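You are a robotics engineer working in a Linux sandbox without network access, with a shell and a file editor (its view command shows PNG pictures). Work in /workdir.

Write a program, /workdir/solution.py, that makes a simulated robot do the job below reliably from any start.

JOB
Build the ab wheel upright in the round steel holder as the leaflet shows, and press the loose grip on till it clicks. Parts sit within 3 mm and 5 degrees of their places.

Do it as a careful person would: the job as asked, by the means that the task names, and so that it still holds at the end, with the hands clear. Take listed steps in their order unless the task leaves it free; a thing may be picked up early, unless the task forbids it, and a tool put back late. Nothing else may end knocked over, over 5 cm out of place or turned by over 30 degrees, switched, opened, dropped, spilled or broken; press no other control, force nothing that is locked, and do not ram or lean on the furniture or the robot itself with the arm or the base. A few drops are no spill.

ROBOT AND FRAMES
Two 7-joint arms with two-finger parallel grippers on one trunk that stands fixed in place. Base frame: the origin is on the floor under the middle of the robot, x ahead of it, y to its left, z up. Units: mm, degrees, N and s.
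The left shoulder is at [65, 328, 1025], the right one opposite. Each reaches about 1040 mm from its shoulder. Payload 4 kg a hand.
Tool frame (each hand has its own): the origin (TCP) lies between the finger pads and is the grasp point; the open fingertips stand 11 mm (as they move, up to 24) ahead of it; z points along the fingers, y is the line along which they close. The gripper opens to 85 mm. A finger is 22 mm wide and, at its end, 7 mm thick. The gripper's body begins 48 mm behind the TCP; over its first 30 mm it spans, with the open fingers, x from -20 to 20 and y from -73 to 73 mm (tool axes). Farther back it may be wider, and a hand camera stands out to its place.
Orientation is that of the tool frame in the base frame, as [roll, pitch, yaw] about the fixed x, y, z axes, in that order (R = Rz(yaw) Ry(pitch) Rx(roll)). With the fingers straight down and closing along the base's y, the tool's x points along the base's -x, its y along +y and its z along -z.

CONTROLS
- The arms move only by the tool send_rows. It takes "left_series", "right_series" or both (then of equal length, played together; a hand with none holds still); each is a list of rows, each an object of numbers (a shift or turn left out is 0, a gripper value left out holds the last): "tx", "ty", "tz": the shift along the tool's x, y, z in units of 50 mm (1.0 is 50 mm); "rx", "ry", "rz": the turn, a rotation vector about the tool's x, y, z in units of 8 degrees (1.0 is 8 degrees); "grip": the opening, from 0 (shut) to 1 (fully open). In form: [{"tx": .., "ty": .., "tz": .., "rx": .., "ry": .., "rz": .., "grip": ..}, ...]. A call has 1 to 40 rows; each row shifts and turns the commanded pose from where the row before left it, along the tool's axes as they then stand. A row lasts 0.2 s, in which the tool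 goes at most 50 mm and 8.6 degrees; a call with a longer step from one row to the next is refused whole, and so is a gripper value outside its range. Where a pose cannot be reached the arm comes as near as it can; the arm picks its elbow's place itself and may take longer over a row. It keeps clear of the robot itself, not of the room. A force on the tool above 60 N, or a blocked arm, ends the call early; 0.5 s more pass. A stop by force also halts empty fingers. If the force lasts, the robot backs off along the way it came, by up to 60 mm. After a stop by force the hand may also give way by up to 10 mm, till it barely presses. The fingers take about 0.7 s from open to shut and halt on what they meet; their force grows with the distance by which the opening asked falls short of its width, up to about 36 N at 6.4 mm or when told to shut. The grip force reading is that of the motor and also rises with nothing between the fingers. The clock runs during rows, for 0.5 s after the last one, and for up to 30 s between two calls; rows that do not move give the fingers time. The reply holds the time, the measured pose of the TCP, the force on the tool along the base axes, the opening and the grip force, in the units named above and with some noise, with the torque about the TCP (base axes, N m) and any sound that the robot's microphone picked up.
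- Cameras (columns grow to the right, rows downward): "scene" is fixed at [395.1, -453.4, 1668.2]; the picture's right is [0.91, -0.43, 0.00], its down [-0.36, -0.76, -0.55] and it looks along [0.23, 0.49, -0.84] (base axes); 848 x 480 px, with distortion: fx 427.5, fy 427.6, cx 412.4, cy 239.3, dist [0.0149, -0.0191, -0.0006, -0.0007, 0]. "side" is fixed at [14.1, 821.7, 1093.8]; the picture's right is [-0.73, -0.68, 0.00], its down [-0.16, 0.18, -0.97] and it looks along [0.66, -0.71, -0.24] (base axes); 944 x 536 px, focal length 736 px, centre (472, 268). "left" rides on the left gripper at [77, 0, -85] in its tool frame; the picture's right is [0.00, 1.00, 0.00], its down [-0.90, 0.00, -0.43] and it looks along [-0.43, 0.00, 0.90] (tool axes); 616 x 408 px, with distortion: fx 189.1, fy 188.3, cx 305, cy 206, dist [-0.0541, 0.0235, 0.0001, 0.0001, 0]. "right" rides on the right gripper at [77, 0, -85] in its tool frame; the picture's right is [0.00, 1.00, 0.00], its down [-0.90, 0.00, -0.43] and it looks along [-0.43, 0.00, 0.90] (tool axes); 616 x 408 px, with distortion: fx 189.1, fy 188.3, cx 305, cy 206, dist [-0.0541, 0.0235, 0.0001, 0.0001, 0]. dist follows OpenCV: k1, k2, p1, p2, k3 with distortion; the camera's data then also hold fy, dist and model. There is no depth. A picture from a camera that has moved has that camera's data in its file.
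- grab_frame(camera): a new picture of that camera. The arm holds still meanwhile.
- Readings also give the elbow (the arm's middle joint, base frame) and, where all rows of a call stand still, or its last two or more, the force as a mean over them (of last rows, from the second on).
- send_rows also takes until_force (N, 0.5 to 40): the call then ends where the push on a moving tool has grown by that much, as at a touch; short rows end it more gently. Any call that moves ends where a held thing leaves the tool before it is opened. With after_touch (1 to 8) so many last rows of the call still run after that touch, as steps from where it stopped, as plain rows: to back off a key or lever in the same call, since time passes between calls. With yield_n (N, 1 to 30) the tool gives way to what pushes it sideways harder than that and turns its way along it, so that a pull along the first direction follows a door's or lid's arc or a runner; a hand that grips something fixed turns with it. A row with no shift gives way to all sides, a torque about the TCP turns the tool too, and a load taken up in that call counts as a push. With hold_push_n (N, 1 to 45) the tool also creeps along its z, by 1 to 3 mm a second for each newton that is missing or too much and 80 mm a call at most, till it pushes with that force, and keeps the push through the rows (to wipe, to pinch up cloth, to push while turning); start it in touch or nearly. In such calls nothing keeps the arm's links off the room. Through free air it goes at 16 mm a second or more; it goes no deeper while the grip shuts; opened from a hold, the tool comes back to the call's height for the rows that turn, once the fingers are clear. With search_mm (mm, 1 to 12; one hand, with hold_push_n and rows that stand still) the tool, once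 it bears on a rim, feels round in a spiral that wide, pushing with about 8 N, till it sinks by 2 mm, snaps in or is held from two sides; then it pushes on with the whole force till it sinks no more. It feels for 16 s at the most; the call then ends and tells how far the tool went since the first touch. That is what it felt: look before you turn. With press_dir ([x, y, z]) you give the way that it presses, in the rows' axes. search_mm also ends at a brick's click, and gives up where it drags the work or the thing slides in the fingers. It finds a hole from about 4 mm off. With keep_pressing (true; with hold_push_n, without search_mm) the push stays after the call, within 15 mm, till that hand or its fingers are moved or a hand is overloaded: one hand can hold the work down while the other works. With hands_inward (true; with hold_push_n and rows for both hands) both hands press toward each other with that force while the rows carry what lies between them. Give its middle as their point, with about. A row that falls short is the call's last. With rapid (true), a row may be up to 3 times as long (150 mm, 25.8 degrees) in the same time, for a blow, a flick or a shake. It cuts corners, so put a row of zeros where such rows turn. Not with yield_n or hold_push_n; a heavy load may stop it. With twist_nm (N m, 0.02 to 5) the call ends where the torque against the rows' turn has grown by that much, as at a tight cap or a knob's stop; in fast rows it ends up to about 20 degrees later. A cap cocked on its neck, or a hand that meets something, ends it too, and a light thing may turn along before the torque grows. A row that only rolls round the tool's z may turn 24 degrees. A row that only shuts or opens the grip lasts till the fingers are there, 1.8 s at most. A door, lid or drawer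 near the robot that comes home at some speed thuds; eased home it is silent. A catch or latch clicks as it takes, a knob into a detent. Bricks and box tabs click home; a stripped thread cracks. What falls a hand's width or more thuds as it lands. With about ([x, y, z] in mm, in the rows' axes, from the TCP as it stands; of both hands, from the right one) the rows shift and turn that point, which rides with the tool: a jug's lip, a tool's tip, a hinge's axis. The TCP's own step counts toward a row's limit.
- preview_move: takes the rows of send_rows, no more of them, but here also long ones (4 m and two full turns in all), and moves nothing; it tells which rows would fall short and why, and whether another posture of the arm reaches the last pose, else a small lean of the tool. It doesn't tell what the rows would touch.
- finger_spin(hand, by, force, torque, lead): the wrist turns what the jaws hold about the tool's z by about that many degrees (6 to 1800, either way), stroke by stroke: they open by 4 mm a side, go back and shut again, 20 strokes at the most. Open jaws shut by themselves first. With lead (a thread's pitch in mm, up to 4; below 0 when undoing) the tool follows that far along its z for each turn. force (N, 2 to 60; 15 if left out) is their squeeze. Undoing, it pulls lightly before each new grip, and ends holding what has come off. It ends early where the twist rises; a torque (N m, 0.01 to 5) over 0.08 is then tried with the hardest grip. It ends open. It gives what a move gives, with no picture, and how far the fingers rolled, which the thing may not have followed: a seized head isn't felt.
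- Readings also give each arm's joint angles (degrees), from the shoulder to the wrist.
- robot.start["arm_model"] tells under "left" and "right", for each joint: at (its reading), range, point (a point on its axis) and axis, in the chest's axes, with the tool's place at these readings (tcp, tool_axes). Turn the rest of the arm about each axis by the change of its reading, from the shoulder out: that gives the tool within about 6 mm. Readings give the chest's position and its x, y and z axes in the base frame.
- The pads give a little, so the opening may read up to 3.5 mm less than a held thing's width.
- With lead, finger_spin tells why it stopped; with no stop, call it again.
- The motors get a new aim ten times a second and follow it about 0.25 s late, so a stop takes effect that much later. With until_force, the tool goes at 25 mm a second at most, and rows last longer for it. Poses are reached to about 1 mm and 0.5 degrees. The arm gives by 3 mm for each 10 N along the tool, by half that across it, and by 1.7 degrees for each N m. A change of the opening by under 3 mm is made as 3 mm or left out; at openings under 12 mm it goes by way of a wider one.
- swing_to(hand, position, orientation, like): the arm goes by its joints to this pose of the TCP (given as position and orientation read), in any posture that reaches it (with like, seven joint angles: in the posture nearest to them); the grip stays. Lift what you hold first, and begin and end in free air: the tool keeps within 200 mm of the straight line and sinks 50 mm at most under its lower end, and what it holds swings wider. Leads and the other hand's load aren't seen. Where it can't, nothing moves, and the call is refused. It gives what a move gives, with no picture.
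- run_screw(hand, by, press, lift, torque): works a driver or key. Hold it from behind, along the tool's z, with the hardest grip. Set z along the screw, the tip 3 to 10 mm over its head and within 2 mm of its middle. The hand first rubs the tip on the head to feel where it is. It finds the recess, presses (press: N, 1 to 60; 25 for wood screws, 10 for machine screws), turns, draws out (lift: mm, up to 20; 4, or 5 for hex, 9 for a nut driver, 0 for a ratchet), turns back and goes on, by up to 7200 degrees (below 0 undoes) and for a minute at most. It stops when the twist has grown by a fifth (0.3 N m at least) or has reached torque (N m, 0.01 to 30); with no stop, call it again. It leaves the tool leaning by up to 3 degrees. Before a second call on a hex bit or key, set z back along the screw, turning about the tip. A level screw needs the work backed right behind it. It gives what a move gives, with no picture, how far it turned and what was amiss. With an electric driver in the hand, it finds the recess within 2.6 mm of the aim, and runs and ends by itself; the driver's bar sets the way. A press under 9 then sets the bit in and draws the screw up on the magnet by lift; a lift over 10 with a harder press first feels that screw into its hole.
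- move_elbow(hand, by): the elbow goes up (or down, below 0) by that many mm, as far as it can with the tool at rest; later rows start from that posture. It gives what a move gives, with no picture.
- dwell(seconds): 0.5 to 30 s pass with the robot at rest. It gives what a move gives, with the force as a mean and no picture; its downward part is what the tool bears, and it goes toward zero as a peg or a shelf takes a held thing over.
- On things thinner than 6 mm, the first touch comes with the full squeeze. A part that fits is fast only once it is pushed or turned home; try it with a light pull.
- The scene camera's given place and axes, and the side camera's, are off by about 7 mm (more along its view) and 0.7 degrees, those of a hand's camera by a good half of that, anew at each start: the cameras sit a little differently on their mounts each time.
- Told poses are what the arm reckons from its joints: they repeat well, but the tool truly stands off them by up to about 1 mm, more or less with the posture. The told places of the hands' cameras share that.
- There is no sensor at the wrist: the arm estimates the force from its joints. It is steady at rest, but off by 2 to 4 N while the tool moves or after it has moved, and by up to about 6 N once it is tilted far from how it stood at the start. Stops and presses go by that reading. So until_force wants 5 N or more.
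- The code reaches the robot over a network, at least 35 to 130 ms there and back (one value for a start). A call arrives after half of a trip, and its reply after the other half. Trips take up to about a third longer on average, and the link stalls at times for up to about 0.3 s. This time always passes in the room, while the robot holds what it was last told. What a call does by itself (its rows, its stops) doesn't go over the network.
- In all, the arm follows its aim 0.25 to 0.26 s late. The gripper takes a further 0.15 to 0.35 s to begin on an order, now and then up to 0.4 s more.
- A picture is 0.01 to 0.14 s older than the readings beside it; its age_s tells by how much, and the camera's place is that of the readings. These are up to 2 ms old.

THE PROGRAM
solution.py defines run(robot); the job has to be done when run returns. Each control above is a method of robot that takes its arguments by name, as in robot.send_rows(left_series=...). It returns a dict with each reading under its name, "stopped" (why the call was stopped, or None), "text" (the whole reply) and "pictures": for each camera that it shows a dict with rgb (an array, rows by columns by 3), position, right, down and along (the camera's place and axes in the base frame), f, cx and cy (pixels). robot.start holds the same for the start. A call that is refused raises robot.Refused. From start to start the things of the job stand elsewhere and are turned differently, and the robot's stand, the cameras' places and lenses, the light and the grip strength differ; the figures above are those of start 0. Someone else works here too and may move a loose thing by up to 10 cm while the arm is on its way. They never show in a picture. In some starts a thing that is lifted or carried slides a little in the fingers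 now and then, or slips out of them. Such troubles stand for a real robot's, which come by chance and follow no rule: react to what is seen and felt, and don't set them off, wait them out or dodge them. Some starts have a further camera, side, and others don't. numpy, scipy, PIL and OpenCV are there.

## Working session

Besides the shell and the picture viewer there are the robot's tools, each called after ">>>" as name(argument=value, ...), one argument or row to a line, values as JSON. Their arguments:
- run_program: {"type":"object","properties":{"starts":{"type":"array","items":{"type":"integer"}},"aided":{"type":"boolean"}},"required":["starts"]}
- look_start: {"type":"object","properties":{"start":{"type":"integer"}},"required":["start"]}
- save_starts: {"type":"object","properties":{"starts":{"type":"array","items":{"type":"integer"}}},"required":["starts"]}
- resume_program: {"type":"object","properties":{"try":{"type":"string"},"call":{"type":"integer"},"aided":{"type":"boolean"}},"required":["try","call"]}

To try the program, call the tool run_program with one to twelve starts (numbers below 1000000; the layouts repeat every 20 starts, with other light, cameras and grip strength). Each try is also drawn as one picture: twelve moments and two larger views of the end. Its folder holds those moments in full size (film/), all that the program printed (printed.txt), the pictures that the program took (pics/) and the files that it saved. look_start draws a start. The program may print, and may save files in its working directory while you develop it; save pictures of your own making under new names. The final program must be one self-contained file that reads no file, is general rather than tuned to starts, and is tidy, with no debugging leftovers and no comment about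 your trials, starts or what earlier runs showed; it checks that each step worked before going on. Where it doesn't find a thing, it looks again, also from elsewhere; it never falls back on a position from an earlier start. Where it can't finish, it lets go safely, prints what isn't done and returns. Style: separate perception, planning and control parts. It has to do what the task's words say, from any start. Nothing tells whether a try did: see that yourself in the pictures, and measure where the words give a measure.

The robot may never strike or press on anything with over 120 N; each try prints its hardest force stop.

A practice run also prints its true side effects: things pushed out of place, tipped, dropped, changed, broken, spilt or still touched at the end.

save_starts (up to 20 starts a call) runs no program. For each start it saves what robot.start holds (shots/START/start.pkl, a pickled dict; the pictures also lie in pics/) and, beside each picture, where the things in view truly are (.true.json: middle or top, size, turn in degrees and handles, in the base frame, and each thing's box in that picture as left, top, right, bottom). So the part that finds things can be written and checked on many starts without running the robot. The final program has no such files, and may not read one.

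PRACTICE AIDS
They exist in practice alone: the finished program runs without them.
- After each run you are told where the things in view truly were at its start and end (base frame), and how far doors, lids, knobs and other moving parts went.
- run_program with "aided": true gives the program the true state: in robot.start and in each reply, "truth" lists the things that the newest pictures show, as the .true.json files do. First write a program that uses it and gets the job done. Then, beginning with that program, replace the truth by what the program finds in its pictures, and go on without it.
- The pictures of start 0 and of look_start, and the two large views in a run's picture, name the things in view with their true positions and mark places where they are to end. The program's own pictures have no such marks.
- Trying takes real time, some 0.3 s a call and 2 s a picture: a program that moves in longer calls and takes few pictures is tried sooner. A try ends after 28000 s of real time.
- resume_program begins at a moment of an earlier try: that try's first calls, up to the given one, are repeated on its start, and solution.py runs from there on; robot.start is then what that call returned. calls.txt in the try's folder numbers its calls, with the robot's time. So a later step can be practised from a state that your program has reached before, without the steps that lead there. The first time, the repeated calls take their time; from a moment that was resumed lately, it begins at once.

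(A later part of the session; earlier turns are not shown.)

```bash
cd /workdir; ls; ls runs; wc -l src/*.py dev/*.py; cat dev/build.sh; cat src/1_geometry.py
```

```text
dev
pics
runs
shots
solution.py
src
start0
tools_dump.py
v
002_start0
003_start0
004_start0
005_start0
006_start0
007_start0
008_start0
009_start10
009_start11
009_start18
009_start2
009_start3
009_start5
  282 src/1_geometry.py
  382 src/2_perception.py
  242 src/3_planning.py
  468 src/4_control.py
   18 dev/cam0.py
   33 dev/e1.py
   21 dev/e2.py
   61 dev/e3.py
   71 dev/e4.py
   29 dev/e5.py
   99 dev/hook.py
  101 dev/lib0.py
   13 dev/mont.py
   11 dev/show.py
   24 dev/t1.py
    9 dev/t2.py
    7 dev/t3.py
   21 dev/t4.py
   40 dev/t5.py
   39 dev/t6.py
   35 dev/t7.py
    7 dev/t8.py
   43 dev/util.py
 2056 total
#!/bin/bash
cd /workdir
cat src/[1-4]_*.py > solution.py
[ "$1" = final ] || cat dev/hook.py $2 >> solution.py
python3 -c "exec(open('solution.py').read())" && wc -l solution.py
"""Builds the ab wheel in its holder: axle, collar, wheel, spacer, wheel, collar, loose grip.

All places are measured with the two hand cameras, by fitting the outlines of the round parts to
the pictures. One hand works, leaning so that the axle passes beside it and each part can be
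lowered right down to its seat; the other hand watches. Units: mm, degrees, N.

The file has four parts: geometry, perception, planning and control.
"""
from contextlib import suppress
from dataclasses import dataclass
from functools import lru_cache
from itertools import islice, product

import cv2
import numpy as np
from scipy.optimize import least_squares
from scipy.spatial.transform import Rotation


# ==================================================================================================
# Geometry
# ==================================================================================================

X, Y, UP = np.eye(3)


def unit(v):
    v = np.asarray(v, float)
    return v / np.maximum(np.linalg.norm(v, axis=-1, keepdims=True), 1e-9)


def turn(axis, degrees):
    return Rotation.from_rotvec(unit(axis) * np.radians(degrees)).as_matrix()


def angle_between(a, b):
    return float(np.degrees(np.arccos(np.clip(unit(a) @ unit(b), -1, 1))))


def wrapped(degrees, period=360.0):
    return (degrees + period / 2) % period - period / 2


def bearing(v):
    return float(np.degrees(np.arctan2(v[1], v[0])))


def level(heading):
    """The level unit vector that points toward a heading."""
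    return turn(UP, heading) @ X


class Frame:
    """A place and a set of axes. `a @ b` takes a frame or points out of the coordinates of a."""

    def __init__(self, p=(0, 0, 0), axes=None):
        self.p = np.array(p, float)
        self.axes = np.eye(3) if axes is None else np.array(axes, float)

    def __matmul__(self, other):
        if isinstance(other, Frame):
            return Frame(self @ other.p, self.axes @ other.axes)
        return np.asarray(other, float) @ self.axes.T + self.p

    @property
    def z(self):
        return self.axes[:, 2]

    def inverse(self):
        return Frame(-self.p @ self.axes, self.axes.T)

    def shifted(self, by):
        return Frame(self.p + by, self.axes)

    def at_height(self, height):
        return Frame((*self.p[:2], height), self.axes)

    def pointed(self, direction):
        """The same frame, tipped the shortest way till its z has this direction."""
        tip = turn(np.cross(self.z, direction), angle_between(self.z, direction))
        return Frame(self.p, tip @ self.axes)

    def turn_to(self, other):
        """The rotation vector in degrees, in this frame's axes, that leads to the other's axes."""
        return Rotation.from_matrix(self.axes.T @ other.axes).as_rotvec(degrees=True)

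    def apart(self, other):
        """The distance and the angle between two frames."""
        return np.linalg.norm(other.p - self.p), np.linalg.norm(self.turn_to(other))

    def toward(self, other, share):
        part = Rotation.from_rotvec(self.turn_to(other) * share, degrees=True).as_matrix()
        return Frame(self.p + (other.p - self.p) * share, self.axes @ part)


def small_motion(values):
    """The frame for three shifts and a rotation vector in degrees."""
    return Frame(values[:3], Rotation.from_rotvec(values[3:6], degrees=True).as_matrix())


@dataclass
class Solid:
    """A box, or a cylinder along z, about the origin of its frame."""
    frame: Frame
    half: np.ndarray
    round: bool = False

    def placed(self, frame):
        return Solid(frame @ self.frame, self.half, self.round)

    def grown(self, by):
        return Solid(self.frame, self.half + by, self.round)

    def distance(self, points):
        """The distance of each point from the surface, below zero inside."""
        q = np.abs(self.frame.inverse() @ points)
        if self.round:
            q = np.stack([np.hypot(q[:, 0], q[:, 1]) - self.half[0], q[:, 2] - self.half[2]], 1)
        else:
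            q = q - self.half

    def hides(self, eye, points):
        """Whether the solid lies between the eye and each of the points."""
        back = self.frame.inverse()
        start = back @ eye
        ray = back @ points - start
        ray[np.abs(ray) < 1e-9] = 1e-9
        a, b = (-self.half - start) / ray, (self.half - start) / ray
        enter, leave = np.minimum(a, b).max(1), np.maximum(a, b).min(1)
        if self.round:
            square = (ray[:, :2] ** 2).sum(1)
            middle = -(ray[:, :2] @ start[:2]) / square
            spread = middle ** 2 - (start[:2] @ start[:2] - self.half[0] ** 2) / square
            spread = np.sqrt(np.maximum(spread, 0))
            enter, leave = np.maximum(enter, middle - spread), np.minimum(leave, middle + spread)
        return np.maximum(enter, 0) < np.minimum(leave, 1)

    def skin(self, spacing=8.0):
        """Points spread over the surface."""
        lines = [np.linspace(-h, h, int(np.ceil(2 * h / spacing)) + 1) for h in self.half]
        grid = np.stack(np.meshgrid(*lines), -1).reshape(-1, 3)
        grid = grid[(np.abs(grid) > self.half - 1e-6).any(1)]
        if self.round:
            grid[:, :2] = unit(grid[:, :2]) * np.abs(grid[:, :2]).max(1, keepdims=True)
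        return self.frame @ grid


def cylinder(radius, low, high):
    return Solid(Frame((0, 0, (low + high) / 2)), np.array([radius, radius, (high - low) / 2]), True)


def box(xs, ys, zs):
    spans = np.array([xs, ys, zs], float)
    return Solid(Frame(spans.mean(1)), np.abs(spans[:, 1] - spans[:, 0]) / 2)


def link(start, end, width, thickness):
    """A bar between two (y, z) points, with its width along x."""
    start, end = np.array([0.0, *start]), np.array([0.0, *end])
    half = np.array([width, thickness, np.linalg.norm(end - start) + thickness]) / 2
    return Solid(Frame((start + end) / 2).pointed(end - start), half)


# --- the hand, in its tool frame

FULL_OPENING = 85.0
FINGER_WIDTH = 22.0
CAMERA_PLACE = np.array([77.0, 0.0, -85.0])


def fingertip_reach(opening):
    """How far the fingertips stand ahead of the TCP; they swing on 57 mm links."""
    return 24.0 - 57.0 + np.sqrt(57.0 ** 2 - (opening / 2 - 6.0) ** 2)


def hand_solids(opening, with_camera=True):
    tip, pad = fingertip_reach(opening), opening / 2
    solids = [box((-20, 20), (-42, 42), (-100, -47)), cylinder(38, -165, -98),
              cylinder(46, -310, -165), box((-57, -30), (-21, 21), (-122, -82))]
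    if with_camera:
        solids += [Solid(Frame((83, 0, -98), turn(Y, -25.5)), np.array([14.0, 21.0, 14.0])),
                   box((38, 75), (-12, 12), (-126, -106)), box((38, 92), (-48, 48), (-185, -132))]
    for s in (-1, 1):
        solids += [box((-11, 11), (s * pad, s * (pad + 7)), (tip - 38, tip)),
                   box((-8, 8), (s * (pad + 7), s * (pad + 13)), (tip - 38, tip - 7)),
                   link((s * 13, -74), (s * (pad + 7), tip - 43), 36, 12),
                   link((s * (pad + 8), tip - 42), (s * (pad + 26), tip - 45), 30, 13),
                   link((s * (61 + 0.08 * opening), -63 - 0.25 * opening),
                        (s * (pad + 26), tip - 46), 36, 12)]
    return solids


def leaning(heading, lean):
    """Tool axes with the fingers leaning from straight down toward a heading, camera ahead."""
    return turn(UP, heading) @ turn(X, 180) @ turn(Y, lean)


# --- the things of the job; each one's frame lies in the middle of its foot, with z along its axis

# A tint is a mix of the colour channels that is high on a surface and drops at its edges.
RED, YELLOW, BLUE = (1, -1, 0), (0.5, 0.5, -1), (-1, 0, 1)
WHITE, BLACK = (0.33, 0.33, 0.33), (-0.33, -0.33, -0.33)
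STEEL = (-1.5, 0, 1.5)


@dataclass(frozen=True)
class Rim:
    """The outer or inner edge of a flat face that looks along +z."""
    radius: float
    height: float
    tint: tuple
    inner: bool = False


@dataclass(frozen=True)
class Outline:
    """The silhouette of a cylinder: its two sides, and those of its ends that are named."""
    radius: float
    low: float
    high: float
    tint: tuple
    ends: tuple = ("low", "high")


@dataclass(eq=False)
class Kind:
    name: str
    height: float
    solids: list
    edges: list
    marks: list    # circles on the surface that have a known colour: (radius, height, colour)


HOLDER = Kind("holder", 62, [cylinder(65, 0, 12), cylinder(24, 12, 62)],
              [Outline(65.1, 1, 12, STEEL)], [(60, 12, "grey"), (45, 12, "grey")])
AXLE = Kind("axle", 243, [cylinder(14.2, 0, 95), cylinder(20, 95, 100), cylinder(9.5, 100, 243)],
            [Outline(14.7, 0, 95, BLUE, ()), Outline(13.8, 0.3, 1, BLUE, ("low",)),
             Outline(19.9, 95, 100, BLACK)],
            [(14.2, 15, "blue"), (14.2, 70, "blue"), (19.6, 97.5, "black")])
GRIP = Kind("loose grip", 101, [cylinder(20, 0.8, 6.5), cylinder(14.5, 6.5, 100)],
            [Outline(14.7, 6, 100, BLUE, ()), Outline(14.3, 99, 100, BLUE, ("high",)),
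             Outline(19.9, 0.8, 6.5, BLACK)],
            [(10, 100, "blue"), (14.2, 86, "blue"), (14.2, 30, "blue"), (19.6, 3.5, "black")])
COLLAR = Kind("collar", 14, [cylinder(17.5, 0, 14)],
              [Rim(17.2, 13.7, WHITE), Rim(10.2, 13.7, WHITE, True)], [(14, 13.7, "white")])
SPACER = Kind("spacer", 14, [cylinder(23.5, 0, 14)],
              [Rim(23.4, 13.7, YELLOW), Rim(10, 13.7, YELLOW, True)], [(17, 13.7, "yellow")])
WHEEL = Kind("wheel", 26, [cylinder(78, 0, 26)],
             [Rim(67.2, 25.7, RED), Rim(10, 25.7, RED, True)], [(64.5, 25.7, "red")])

TABLE_HEIGHT = 760.0      # only a first guess: heights are measured
TRAY_FLOOR = 4.0          # above the table
HOLDER_FLOOR = 14.0       # the bottom of the holder's bore, above its foot
FLANGE_TOP = 101.0        # where the stack begins, above the axle's foot
SPOKE_ANGLE = 60.0


@dataclass(eq=False)
class Thing:
    kind: Kind
    frame: Frame

    @property
    def solids(self):
        return [solid.placed(self.frame) for solid in self.kind.solids]

    @property
    def middle(self):
        return self.frame @ (UP * self.kind.height / 2)

    @property
    def top(self):
        return self.frame.p[2] + self.kind.height

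    def clashes(self, solids):
        """Whether the thing would be where something else already is."""
        return any(solid.distance(self.middle[None])[0] < 13 for solid in solids)


def solids_of(things, but=None):
    return [solid for thing in things if thing is not but for solid in thing.solids]
```

```bash
cd /workdir; cat src/2_perception.py
```

```text
# ==================================================================================================
# Perception
# ==================================================================================================

@dataclass
class Camera:
    """What is known of a hand's camera."""
    place: np.ndarray = None    # where it is told to be, in the tool frame
    mount: Frame = Frame()      # how it sits off that place
    bloom: float = 0.3          # by how many pixels its blur widens a thing


class View:
    """A picture from a hand's camera, with the place that it was taken from."""

    def __init__(self, picture, camera, tool, in_the_way):
        axes = np.array([picture["right"], picture["down"], picture["along"]], float).T
        self.camera = camera
        self.told = Frame(tool @ camera.place, Rotation.from_matrix(axes).as_matrix())
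        self.frame = self.told @ camera.mount
        self.focal = np.array([picture["f"], picture.get("fy", picture["f"])], float)
        self.centre = np.array([picture["cx"], picture["cy"]], float)
        self.distortion = np.array(picture.get("dist", np.zeros(5)), float)
        image = np.asarray(picture["rgb"], np.float32)[..., :3]
        self.image = image * np.float32(180.0 / max(np.percentile(image.mean(2), 90), 20.0))
        self.in_the_way = list(in_the_way)

    def project(self, points, frame=None):
        q = (frame or self.frame).inverse() @ points
        depth = np.maximum(q[..., 2], 1e-3)
        x, y = np.clip(q[..., 0] / depth, -4, 4), np.clip(q[..., 1] / depth, -4, 4)
        k1, k2, p1, p2, k3 = self.distortion
        r2 = x * x + y * y
        gain = 1 + r2 * (k1 + r2 * (k2 + r2 * k3))
        bent = np.stack([x * gain + 2 * p1 * x * y + p2 * (r2 + 2 * x * x),
                         y * gain + 2 * p2 * x * y + p1 * (r2 + 2 * y * y)], -1)
        return bent * self.focal + self.centre

    def point_at(self, pixel, height):
        """The point at this height that a pixel shows."""
        bent = (np.asarray(pixel, float) - self.centre) / self.focal
        straight = cv2.undistortPoints(bent.reshape(1, 1, 2), np.eye(3), self.distortion).ravel()
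        ray = self.frame.axes @ np.append(straight, 1.0)
        return self.frame.p + ray * (height - self.frame.p[2]) / min(ray[2], -1e-3)

    def colours(self, pixels):
        """The colours at a two-dimensional array of pixels."""
        return cv2.remap(self.image, pixels.astype(np.float32), None, cv2.INTER_LINEAR)

    def shows(self, points, solids=()):
        """Which points are in the picture and hidden neither by a hand nor by these solids."""
        pixels = self.project(points)
        seen = ((pixels > 3) & (pixels < np.array(self.image.shape[1::-1]) - 4)).all(1)
        for solid in [*self.in_the_way, *(solid.grown(-0.6) for solid in solids)]:
            seen[seen] = ~solid.hides(self.frame.p, points[seen])
        return seen


def has_colour(rgb, name):
    r, g, b = np.moveaxis(rgb / (rgb.max(-1, keepdims=True) + 15), -1, 0)
    if name == "red":
        return (r - np.maximum(g, b) > 0.3) & (np.abs(g - b) < 0.25)
    if name == "yellow":
        return (g - b > 0.33) & (r - g < 0.4) & (r > 0.9 * g)
    if name == "blue":
        return (b - r > 0.33) & (b - g > 0.15)
    if name == "black":
        return rgb.mean(-1) < 100
    return (np.abs(r - b) < 0.28) & (rgb.mean(-1) > (110 if name == "white" else 35))


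# --- fitting a thing's edges to pictures

def circle(radius, height, count):
    """Points on a circle about z, and the outward direction at each."""
    angles = (np.arange(count) + 0.5) * 2 * np.pi / count
    outward = np.stack([np.cos(angles), np.sin(angles), np.zeros(count)], 1)
    return outward * radius + UP * height, outward


def edge_samples(edge, eye):
    """Points on an edge as the eye sees it, each with its tangent and the way off the thing."""
    count = int(np.clip(2.5 * edge.radius, 28, 96))
    if isinstance(edge, Rim):
        points, outward = circle(edge.radius, edge.height, count)
        if eye[2] > edge.height:
            yield points, np.cross(UP, outward), -outward if edge.inner else outward
        return
    for end in edge.ends:
        height, way = (edge.low, -1) if end == "low" else (edge.high, 1)
        points, outward = circle(edge.radius, height, count)
        wall_seen = ((eye - points) * outward).sum(1) > 0
        on = wall_seen != ((eye[2] - height) * way > 0)
        yield points[on], np.cross(UP, outward[on]), outward[on] + way * UP
    distance = np.hypot(eye[0], eye[1])
    heights = np.arange(edge.low + 6, edge.high - 5.9, 3.5)
    if distance > edge.radius * 1.05 and len(heights) > 1:
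        for side in (-1, 1):
            outward = level(bearing(eye) + side * np.degrees(np.arccos(edge.radius / distance)))
            points = outward * edge.radius + heights[:, None] * UP
            yield points, np.tile(UP, (len(points), 1)), np.tile(outward, (len(points), 1))


@dataclass
class Matches:
    """Points on a thing's edges, and where one picture shows each along the edge's normal."""
    view: View
    local: np.ndarray
    normals: np.ndarray
    pixels: np.ndarray
    contrast: np.ndarray

    @property
    def trust(self):
        return np.minimum(self.contrast / 25, 1) * 250 / max(len(self.local), 60)

    def misses(self, frame, camera=None):
        return ((self.view.project(frame @ self.local, camera) - self.pixels) * self.normals).sum(1)


def match_edges(view, thing, reach, others=()):
    """Seeks each edge within `reach` pixels of where it should be; None if too few are in view."""
    frame = thing.frame
    eye = frame.inverse() @ view.frame.p
    groups = [(*group, np.tile(edge.tint, (len(group[0]), 1)))
              for edge in thing.kind.edges for group in edge_samples(edge, eye)]
    if not groups:
        return None
    local, tangents, ways, tints = (np.concatenate(column) for column in zip(*groups))
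    seen = view.shows(frame @ local, [*thing.solids, *others])
    if seen.sum() < 12:
        return None
    local, tangents, ways, tints = local[seen], tangents[seen], ways[seen], tints[seen]

    pixels = view.project(frame @ local)
    along = unit(view.project(frame @ (local + 0.1 * tangents)) - pixels)
    normals = along[:, ::-1] * (1, -1)
    off = view.project(frame @ (local + 0.1 * ways)) - pixels
    normals *= np.where((off * normals).sum(1) < 0, -1, 1)[:, None]

    steps = np.arange(-reach - 1.5, reach + 1.6, 0.5)
    lines = pixels[:, None] + steps[:, None] * normals[:, None]
    colours = sum(view.colours(lines + k * along[:, None]) for k in (-0.8, 0, 0.8)) / 3
    levels = np.einsum("nsc,nc->ns", colours, tints)
    drop = levels[:, :-4] - levels[:, 4:]
    before, here, after, steps = drop[:, :-2], drop[:, 1:-1], drop[:, 2:], steps[3:-3]
    peaks = np.where((here >= before) & (here > after), np.maximum(here, 0), 0)
    best = np.arange(len(local)), (peaks * np.exp(-0.5 * (steps / reach) ** 2)).argmax(1)
    bend = np.minimum(before[best] - 2 * here[best] + after[best], -1e-6)
    offsets = steps[best[1]] + np.clip(0.25 * (before[best] - after[best]) / bend, -0.25, 0.25)
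    found = pixels + (offsets - view.camera.bloom)[:, None] * normals
    return Matches(view, local, normals, found, peaks[best])


def colour_share(view, thing, others=()):
    """How much of the thing's least convincing mark has its colour in the picture."""
    shares = [1.0]
    for radius, height, colour in thing.kind.marks:
        points = thing.frame @ circle(radius, height, 32)[0]
        points = points[view.shows(points, [*thing.solids, *others])]
        if len(points) >= 8:
            shares.append(has_colour(view.colours(view.project(points)[None]), colour).mean())
    return min(shares)


@dataclass(eq=False)
class Sighting(Thing):
    support: float = 0.0    # the share of the expected edge that the pictures show
    in_view: bool = True


def fit_pose(guess, views, spread, others=(), axes=None, reach=6.0, slack=0.4):
    """Moves a thing from a guess till its edges lie on those in the pictures.

    spread: how far it may be from the guess, as shifts along and turns about `axes`.
    slack: how far each camera but the first may be from where it is thought to be.
    The thing may look a little fatter or thinner than it is; that is fitted too, as the last value.
    """
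    pivot = Frame(guess.middle, axes)
    attached = pivot.inverse() @ guess.frame
    spread = np.concatenate([spread, np.full(3 * len(views) - 3, slack), [0.15]])

    def placings(values):
        frame = pivot @ small_motion(values) @ attached
        shifts = np.concatenate([np.zeros(3), values[6:-1]]).reshape(-1, 3)
        return [Thing(guess.kind, frame.shifted(shift)) for shift in shifts]

    def misses(values):
        pairs = zip(matched, placings(values))
        return np.concatenate([m.misses(thing.frame) for m, thing in pairs if m]) + values[-1]

    values = np.zeros(len(spread))
    for width in (reach, reach, (reach + 2) / 2, 2.0, 2.0):
        matched = [match_edges(v, t, width, others) for v, t in zip(views, placings(values))]
        if not any(matched):
            return Sighting(guess.kind, guess.frame, in_view=False)
        trust, miss = np.concatenate([m.trust for m in matched if m]), misses(values)
        slopes = np.stack([misses(values + 0.01 * step) - miss
                           for step in np.eye(len(values))], 1) / 0.01
        change = np.zeros(len(values))
        for scale in np.geomspace(width, max(width / 6, 0.4), 5):
            weights = trust / (1 + ((miss + slopes @ change) / scale) ** 2) ** 2
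            change = -np.linalg.solve((slopes.T * weights) @ slopes + np.diag(spread ** -2.0),
                                      slopes.T @ (weights * miss) + values / spread ** 2)
        values = values + change
    contrast = np.concatenate([m.contrast for m in matched if m])
    support = np.mean((np.abs(misses(values)) < 0.9) & (contrast > 8))
    colour = max(colour_share(m.view, t, others) for m, t in zip(matched, placings(values)) if m)
    return Sighting(guess.kind, placings(values)[0].frame, float(support * min(colour / 0.6, 1)))


def clearest(sightings):
    return max(sightings, key=lambda sighting: sighting.support)


# --- things that lie about

LEVEL = (15, 15, 1.5, 0.3, 0.3, 5)    # spreads for a thing that rests level, and for one that leans
ASKEW = (15, 15, 8, 8, 8, 5)
CLEAR = 0.7                           # the support from which a sighting is believed


def fit_resting(guess, view, others=(), reach=5.0):
    flat = fit_pose(guess, [view], LEVEL, others, reach=reach)
    if flat.support > 0.85 or flat.support < 0.15:
        return flat
    askew = fit_pose(guess, [view], ASKEW, others, reach=reach)
    return askew if askew.support > flat.support + 0.15 else flat


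def turned_to_spokes(view, wheel):
    """A wheel's frame, turned about its axis till x runs along a spoke."""
    rings = [circle(radius, WHEEL.height - 1, 180) for radius in range(28, 58, 4)]
    points, outward = (np.concatenate(column) for column in zip(*rings))
    points = wheel.frame @ points
    red = has_colour(view.colours(view.project(points)[None])[0], "red") & view.shows(points)
    brightness = view.colours(view.project(points)[None])[0] @ RED * red
    weights = np.maximum(brightness - np.percentile(brightness, 65), 0)
    phases = np.arctan2(outward[:, 1], outward[:, 0]) * 360 / SPOKE_ANGLE
    offset = np.angle((weights * np.exp(1j * phases)).sum(), deg=True) * SPOKE_ANGLE / 360
    return wheel.frame @ Frame(axes=turn(UP, offset))


def flat_guesses(view, kind, floor, count=6):
    """Places where the picture, laid flat at the height of the thing's face, shows its rims."""
    rims = [e if isinstance(e, Rim) else Rim(e.radius, e.high, e.tint) for e in kind.edges]
    cell, half = 2.0, 260
    steps = np.arange(-half, half + 1) * cell
    ground = np.stack(np.meshgrid(steps, steps, [0.0], indexing="ij"), -1)[:, :, 0]
    ground = ground + (*view.frame.p[:2], floor + rims[0].height)
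    flat = cv2.GaussianBlur(view.colours(view.project(ground)), (0, 0), 0.8)
    score = np.zeros(flat.shape[:2], np.float32)
    for rim in rims:
        slope_x, slope_y = np.gradient(flat @ np.float32(rim.tint))
        for point, outward in zip(*circle(rim.radius / cell, 0, 24)):
            drop = (slope_x * outward[0] + slope_y * outward[1]) * (1 if rim.inner else -1)
            vote = np.tanh(drop / 6).astype(np.float32) * rim.radius
            shift = np.float32([[1, 0, -point[1]], [0, 1, -point[0]]])
            score += cv2.warpAffine(vote, shift, score.shape)
    peaks = np.argwhere((score == cv2.dilate(score, np.ones((11, 11)))) & (score > 0))
    peaks = peaks[np.argsort(-score[peaks[:, 0], peaks[:, 1]])[:count]]
    return [Frame((*ground[i, j, :2], floor)) for i, j in peaks]


def foam_guesses(view, kind, floor):
    """Standing and lying poses in which the thing's foam covers a blue patch of the picture."""
    foam, _, flange = kind.edges
    middle = (foam.low + foam.high) / 2
    corners = np.concatenate([circle(foam.radius, h, 16)[0] for h in (foam.low, foam.high)])
    flange_points = circle(flange.radius - 2, (flange.low + flange.high) / 2, 12)[0]
    blue = has_colour(view.image, "blue").astype(np.uint8)
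    count, labels, stats, centres = cv2.connectedComponentsWithStats(blue)
    poses = [(UP, middle)] + [(level(heading), flange.radius + 2) for heading in range(0, 360, 6)]
    found = []
    for label in np.flatnonzero(stats[1:, cv2.CC_STAT_AREA] > 100) + 1:
        patch, rated = labels == label, []
        for axis, height in poses:
            foot = view.point_at(centres[label], floor + height) - middle * axis
            frame = Frame(foot).pointed(axis)
            cover = np.zeros(blue.shape, np.uint8)
            pixels = np.clip(view.project(frame @ corners), -2000, 2000)
            cv2.fillConvexPoly(cover, cv2.convexHull(np.round(pixels).astype(np.int32)), 1)
            shared = np.count_nonzero(cover[patch])
            overlap = shared / (np.count_nonzero(cover) + stats[label, cv2.CC_STAT_AREA] - shared)
            dark = has_colour(view.colours(view.project(frame @ flange_points)[None]), "black")
            rated.append((overlap + 0.3 * dark.mean(), overlap, frame))
        best = [rated[0]] + sorted(rated[1:], key=lambda r: -r[0])[:3]
        found += [frame for _, overlap, frame in best if overlap > 0.4]
    return found


def detect(kind, views, floor, others=()):
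    """The things of a kind that the pictures show at rest, the best attested first."""
    guesses = foam_guesses if kind in (AXLE, GRIP) else flat_guesses
    rated = []
    for view in views:
        for frame in guesses(view, kind, floor):
            seen = fit_resting(Thing(kind, frame), view, others, reach=4.0)
            if seen.support < CLEAR or seen.clashes(others):
                continue
            checks = [fit_pose(seen, [v], LEVEL, others) for v in views if v is not view]
            nearness = 1 - np.linalg.norm(view.frame.p - seen.middle) / 2000
            rating = seen.support * nearness + sum(c.support - 0.5 for c in checks if c.in_view) / 4
            rated.append((rating, seen))
    found = []
    for rating, seen in sorted(rated, key=lambda r: -r[0]):
        if rating > 0.55 and not seen.clashes(solids_of(found)):
            found.append(seen)
    return found


def find_again(thing, view, floor, others=(), within=160.0):
    """The thing as a new picture shows it, at its old place or near it; None if it doesn't."""
    seen = fit_resting(thing, view, others)
    if seen.support > 0.85:
        return seen
    near = [s for s in detect(thing.kind, [view], floor, others)
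            if np.linalg.norm(s.middle - thing.middle) < within]
    seen = clearest([seen, *near])
    return seen if seen.support > CLEAR else None


# --- what the hand holds, and where its camera sits

def fit_held(guess, views, tool_axes, others):
    """A part in the fingers: it can slide between the pads and swing about the line through them."""
    spread = (6, 1.5, 6, 1, 3 if guess.kind in (COLLAR, SPACER) else 6, 1)
    seen = fit_pose(guess, views, spread, others, tool_axes)
    if seen.support > 0.8:
        return seen
    pivot = Frame(guess.middle, tool_axes)
    starts = [Thing(guess.kind, pivot.shifted(-UP * sink) @ Frame(axes=turn(Y, swing))
                    @ pivot.inverse() @ guess.frame)
              for sink, swing in product((0, 8, 16), (0, -8, 8, -18, 18))]
    better = clearest(fit_pose(start, views, spread, others, tool_axes) for start in starts)
    return better if better.support > seen.support + 0.05 else seen


def calibrate(cameras, views, landmarks, table):
    """Finds how the cameras sit, from their looks at things that lie flat; gives the table's height.

    Each look may be off a little by itself, as an arm knows its pose only so well.
    """
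    spreads = [np.tile([5, 5, 5, 0.4, 0.4, 0.4, 0.15], (len(cameras), 1)), np.full((1, 1), 20),
               np.full((len(landmarks), 2), 50),
               np.tile([0.45, 0.45, 0.45, 0.05, 0.05, 0.05], (len(views), 1))]
    spread = np.concatenate([part.ravel() for part in spreads])
    owners = [[camera is view.camera for camera in cameras].index(True) for view in views]

    def unpack(values):
        parts = np.split(values, np.cumsum([part.size for part in spreads])[:-1])
        mounts, rise, shifts, wobbles = (p.reshape(s.shape) for p, s in zip(parts, spreads))
        places = [Frame(t.frame.p + (*shift, rise.item())) for t, shift in zip(landmarks, shifts)]
        eyes = [view.told @ small_motion(mounts[owner]) @ small_motion(wobble)
                for view, owner, wobble in zip(views, owners, wobbles)]
        return mounts, rise.item(), places, eyes

    def misses(values):
        mounts, _, places, eyes = unpack(values)
        edges = [np.sqrt(m.trust) * (m.misses(places[j], eyes[i]) + mounts[owners[i], 6])
                 for i, j, m in matched]
        return np.concatenate([*edges, values / spread])

    values = np.zeros(len(spread))
    for reach in (10.0, 4.0):
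        matched, (_, _, places, eyes) = [], unpack(values)
        for (i, view), (j, thing) in product(enumerate(views), enumerate(landmarks)):
            view.frame, others = eyes[i], solids_of(landmarks, but=thing)
            guess = Thing(thing.kind, places[j])
            seen = fit_pose(guess, [view], (10, 10, 4, 0.01, 0.01, 0.01), others, reach=reach)
            m = match_edges(view, seen, 1.5, others) if seen.support > 0.85 else None
            if m:
                m.contrast *= np.abs(m.misses(seen.frame)) < 1.0
                matched.append((i, j, m))
        values = least_squares(misses, values, x_scale=spread, loss="soft_l1", f_scale=2,
                               max_nfev=12).x
    mounts, rise, _, _ = unpack(values)
    for camera, mount in zip(cameras, mounts):
        camera.mount, camera.bloom = small_motion(mount), camera.bloom + mount[6]
    return table + rise
```

```bash
cd /workdir; cat src/3_planning.py
```

```text
# ==================================================================================================
# Planning
# ==================================================================================================

ORDER = (AXLE, COLLAR, WHEEL, SPACER, WHEEL, COLLAR, GRIP)    # the leaflet's steps, from below

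SHOULDER = np.array([65.0, 328.0, 1025.0])    # the left one; a side is 1 for left, -1 for right
WRIST = np.array([0.0, 0.0, -310.0])          # in the tool frame
EASY_HEADING = -65.0    # for the left hand: pointing inward, which keeps the wrist off the trunk
HOVER = 115.0           # the fingertips' height above the table while a part is sighted
GAP = 6.0               # between a carried part and the top that it goes over


class Scene:
    """What is known of the table: the holder with what is on it, and the parts that lie about."""

    def __init__(self):
        self.table = TABLE_HEIGHT
        self.stack = []
        self.loose = []

    @property
    def things(self):
        return self.stack + self.loose

    @property
    def to_do(self):
        return ORDER[max(len(self.stack) - 1, 0):]

    @property
    def landmark(self):
        """The thing in the stack that shows best where the axle stands."""
        return [thing for thing in self.stack if thing.kind in (HOLDER, WHEEL)][-1]

    @property
    def top(self):
        return max(thing.top for thing in self.stack)

    @property
    def seat(self):
        """The height at which the next part's foot comes to rest."""
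        heights = [FLANGE_TOP if t.kind is AXLE else t.kind.height for t in self.stack[1:]]
        return self.table + HOLDER_FLOOR + sum(heights)

    def floor(self, kind):
        return self.table + (0 if kind is HOLDER else TRAY_FLOOR)

    def on_axis(self, height):
        return Frame((*self.stack[0].frame.p[:2], height))

    def shift_stack(self, by):
        for thing in self.stack:
            thing.frame = thing.frame.shifted(by)

    def obstacles(self, but=None):
        """The things, the table, and the space behind the holder, where the leaflet stands."""
        solids = solids_of(self.things, but) + [box((0, 1500), (-1500, 1500), (0, self.table))]
        if self.stack:
            solids.append(box((165, 400), (-330, 200), (0, 270)).placed(self.on_axis(self.table)))
        return solids


@dataclass(frozen=True)
class Hold:
    """How a kind of part is taken, with the hand coming from its -x side."""
    width: float         # what the pads close on
    opening: float       # with which the fingers come and go
    lean: float          # from the part's axis, so that the hand passes beside the axle
    on_part: tuple       # this point of the part ...
    on_tool: tuple       # ... lies at this point of the tool

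    @property
    def tool(self):
        return Frame(self.on_part, leaning(0, self.lean)) @ Frame(self.on_tool).inverse()


def low_corner(width):
    """The middle between the corners of the pads that are lowest when the hand leans."""
    return -FINGER_WIDTH / 2, 0, fingertip_reach(width)


HOLDS = {
    AXLE: Hold(19, 40, 70, (0, 0, 121.5), (0, 0, 12)),       # by the rod, at its balance
    COLLAR: Hold(36, 48, 50, (0, 0, 2.5), low_corner(36)),
    SPACER: Hold(48, 60, 50, (0, 0, 2.5), low_corner(48)),
    WHEEL: Hold(10, 20, 30, (-42.5, 0, 8), low_corner(10)),  # by a spoke
    GRIP: Hold(31, 52, 50, (0, 0, 58), (0, 0, 12)),
}
LYING_GRIP = Hold(31, 52, 72, (0, 0, 50), (0, 0, 13))


def hold_for(thing):
    lying = abs(thing.frame.z[2]) < 0.5
    return LYING_GRIP if thing.kind is GRIP and lying else HOLDS[thing.kind]


@lru_cache(maxsize=None)
def hand_skin(opening):
    return np.concatenate([solid.skin() for solid in hand_solids(opening)])


def body_of(opening, held=None):
    """Points all over a hand and what it holds, in the tool frame."""
    carried = [solid.skin() for solid in held.solids] if held else []
    return np.concatenate([hand_skin(round(opening)), *carried])


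def clearance(body, pose, obstacles):
    points = pose @ body
    near = [s for s in obstacles if s.distance(pose.p[None])[0] < 360]
    return min((float(solid.distance(points).min()) for solid in near), default=100.0)


def awkwardness(side, pose, heading):
    """A cost for a tool pose: the arm folded or stretched too far, the hand turned from its ease."""
    span = np.linalg.norm(pose @ WRIST - SHOULDER * (1, side, 1))
    return max(0.0, 360 - span, span - 640) + 0.5 * abs(wrapped(heading - side * EASY_HEADING))


def heading_of(pose):
    """The heading of a tool pose, by the line along which its fingers close."""
    return bearing(np.cross(UP, pose.axes[:, 1]))


def steps_between(start, goal, step, degrees):
    distance, angle = start.apart(goal)
    count = max(int(np.ceil(max(distance / step, angle / degrees))), 1)
    return [start.toward(goal, (k + 1) / count) for k in range(count)]


def steps_along(start, way, step, degrees):
    legs = zip([start, *way], way)
    return [pose for a, b in legs for pose in steps_between(a, b, step, degrees)]


def routes(start, goal, body, obstacles):
    """Free ways from one tool pose to another: straight, then ever higher over what is between."""
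    margin = min(20.0, clearance(body, start, obstacles), clearance(body, goal, obstacles)) - 2
    higher = max(start.p[2], goal.p[2])
    ways = [[goal]] + [[start.at_height(higher + extra), goal.at_height(higher + extra), goal]
                       for extra in (0, 50, 100, 170, 250)]
    for way in ways:
        if all(clearance(body, pose, obstacles) > margin for pose in steps_along(start, way, 15, 6)):
            yield way


def grasps(scene, part, side, obstacles, avoid=()):
    """Tool poses that take a part, each after the pose from which it is sighted; easiest first."""
    hold = hold_for(part)
    down = -UP @ part.frame.axes
    if part.kind is WHEEL:
        turns = np.arange(0, 360, SPOKE_ANGLE)
    elif abs(down[2]) < 0.5:
        turns = bearing(down) + np.array([0, -20, 20])
    else:
        turns = np.arange(0, 360, 10)
    poses = [part.frame @ Frame(axes=turn(UP, angle)) @ hold.tool for angle in turns]
    poses.sort(key=lambda pose: awkwardness(side, pose, heading_of(pose))
               + 200 * abs(pose.axes[2, 1])
               + sum(150 for heading in avoid if abs(wrapped(heading_of(pose) - heading)) < 25))
    body = body_of(hold.opening)
    part_top = max(solid.skin()[:, 2].max() for solid in part.solids)
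    for grasp in poses:
        lowest = (grasp @ body)[:, 2].min()
        hover = grasp.shifted(UP * (max(scene.table + HOVER, part_top + 25) - lowest))
        if all(clearance(body, pose, obstacles) > 3 for pose in steps_between(hover, grasp, 15, 6)):
            yield hover, grasp


def over_axis(scene, held, heading):
    """The tool pose that holds a part upright just over the top of the stack."""
    return scene.on_axis(scene.top + GAP) @ Frame(axes=turn(UP, heading)) @ held.frame.inverse()


def placings(scene, held, side):
    """Tool poses over the axis, each with the pose on the seat below it; easiest first.

    A second wheel has its spokes over those of the first.
    """
    headings = np.arange(-180, 180, 5)
    if held.kind is WHEEL and scene.landmark.kind is WHEEL:
        headings = bearing(scene.landmark.frame.axes[:, 0]) + np.arange(0, 360, SPOKE_ANGLE)
    overs = [over_axis(scene, held, heading) for heading in headings]
    pairs = [(over, over.shifted(UP * (scene.seat - scene.top - GAP))) for over in overs]
    return sorted(pairs, key=lambda p: max(awkwardness(side, pose, heading_of(pose)) for pose in p))


def free_drop(body, pose, drop, obstacles):
    """How much of a drop the hand can make without touching anything."""
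    for depth in np.arange(1.0, drop + 1):
        if clearance(body, pose.shifted(-UP * depth), obstacles) < 1.5:
            return depth - 1
    return drop


def camera_pose(camera, heading, lean):
    """The tool pose that puts its camera at a place."""
    return Frame(camera, leaning(heading, lean)) @ Frame(CAMERA_PLACE).inverse()


def viewpoints(target, side, away, above, lean):
    """Tool poses whose camera faces a point from so far away and above; easiest first."""
    poses = [(camera_pose(target - away * level(heading) + UP * (above + extra), heading, lean),
              heading, extra)
             for heading in range(-130, 131, 10) for extra in (0, 40, 80)]
    poses.sort(key=lambda p: awkwardness(side, p[0], p[1]) + p[2])
    return [pose for pose, _, _ in poses]


def watching_poses(scene, side):
    """For the idle hand: it sees the top of the stack and what comes over it from the side."""
    height = max(scene.top + 130, scene.table + 255) if len(scene.stack) < 2 else scene.table + 390
    return viewpoints(scene.on_axis(height).p, side, 235, 0, 65)


def inspection_poses(scene, side, top):
    """For the working hand: it looks down on the stack, held much as it is when it brings a part."""
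    return viewpoints(scene.on_axis(top).p, side, 115, 165, 45)


def calibration_poses(target, side):
    """Looks at one place in well-spread turns of the hand; for each, some poses to choose from."""
    for heading, lean in ((-45, 10), (-60, 60), (-120, 50), (-110, 15)):
        poses = []
        for distance, swerve in product((240, 300, 360), (0, -20, 20, -40)):
            facing = side * (heading + swerve)
            camera = target - distance * leaning(facing, lean - 17)[:, 2]
            poses.append(camera_pose(camera, facing, lean))
        yield sorted(poses, key=lambda pose: awkwardness(side, pose, side * EASY_HEADING) // 30)


def survey_poses(scene, side):
    """Looks straight down on one side of the table; the later ones are for what the first miss."""
    places = ((440, 290, 450), (590, 240, 430), (470, 520, 430), (360, 200, 470))
    return [camera_pose((x, side * y, scene.table + z), 0, 25) for x, y, z in places]


def easy_posture(side, pose):
    """Joint angles near those of an arm that reaches a pose with its elbow up."""
    return [-side * bearing(pose.p - SHOULDER * (1, side, 1)), 10.0, 0.0, 100.0, 0.0, 55.0, 0.0]
```

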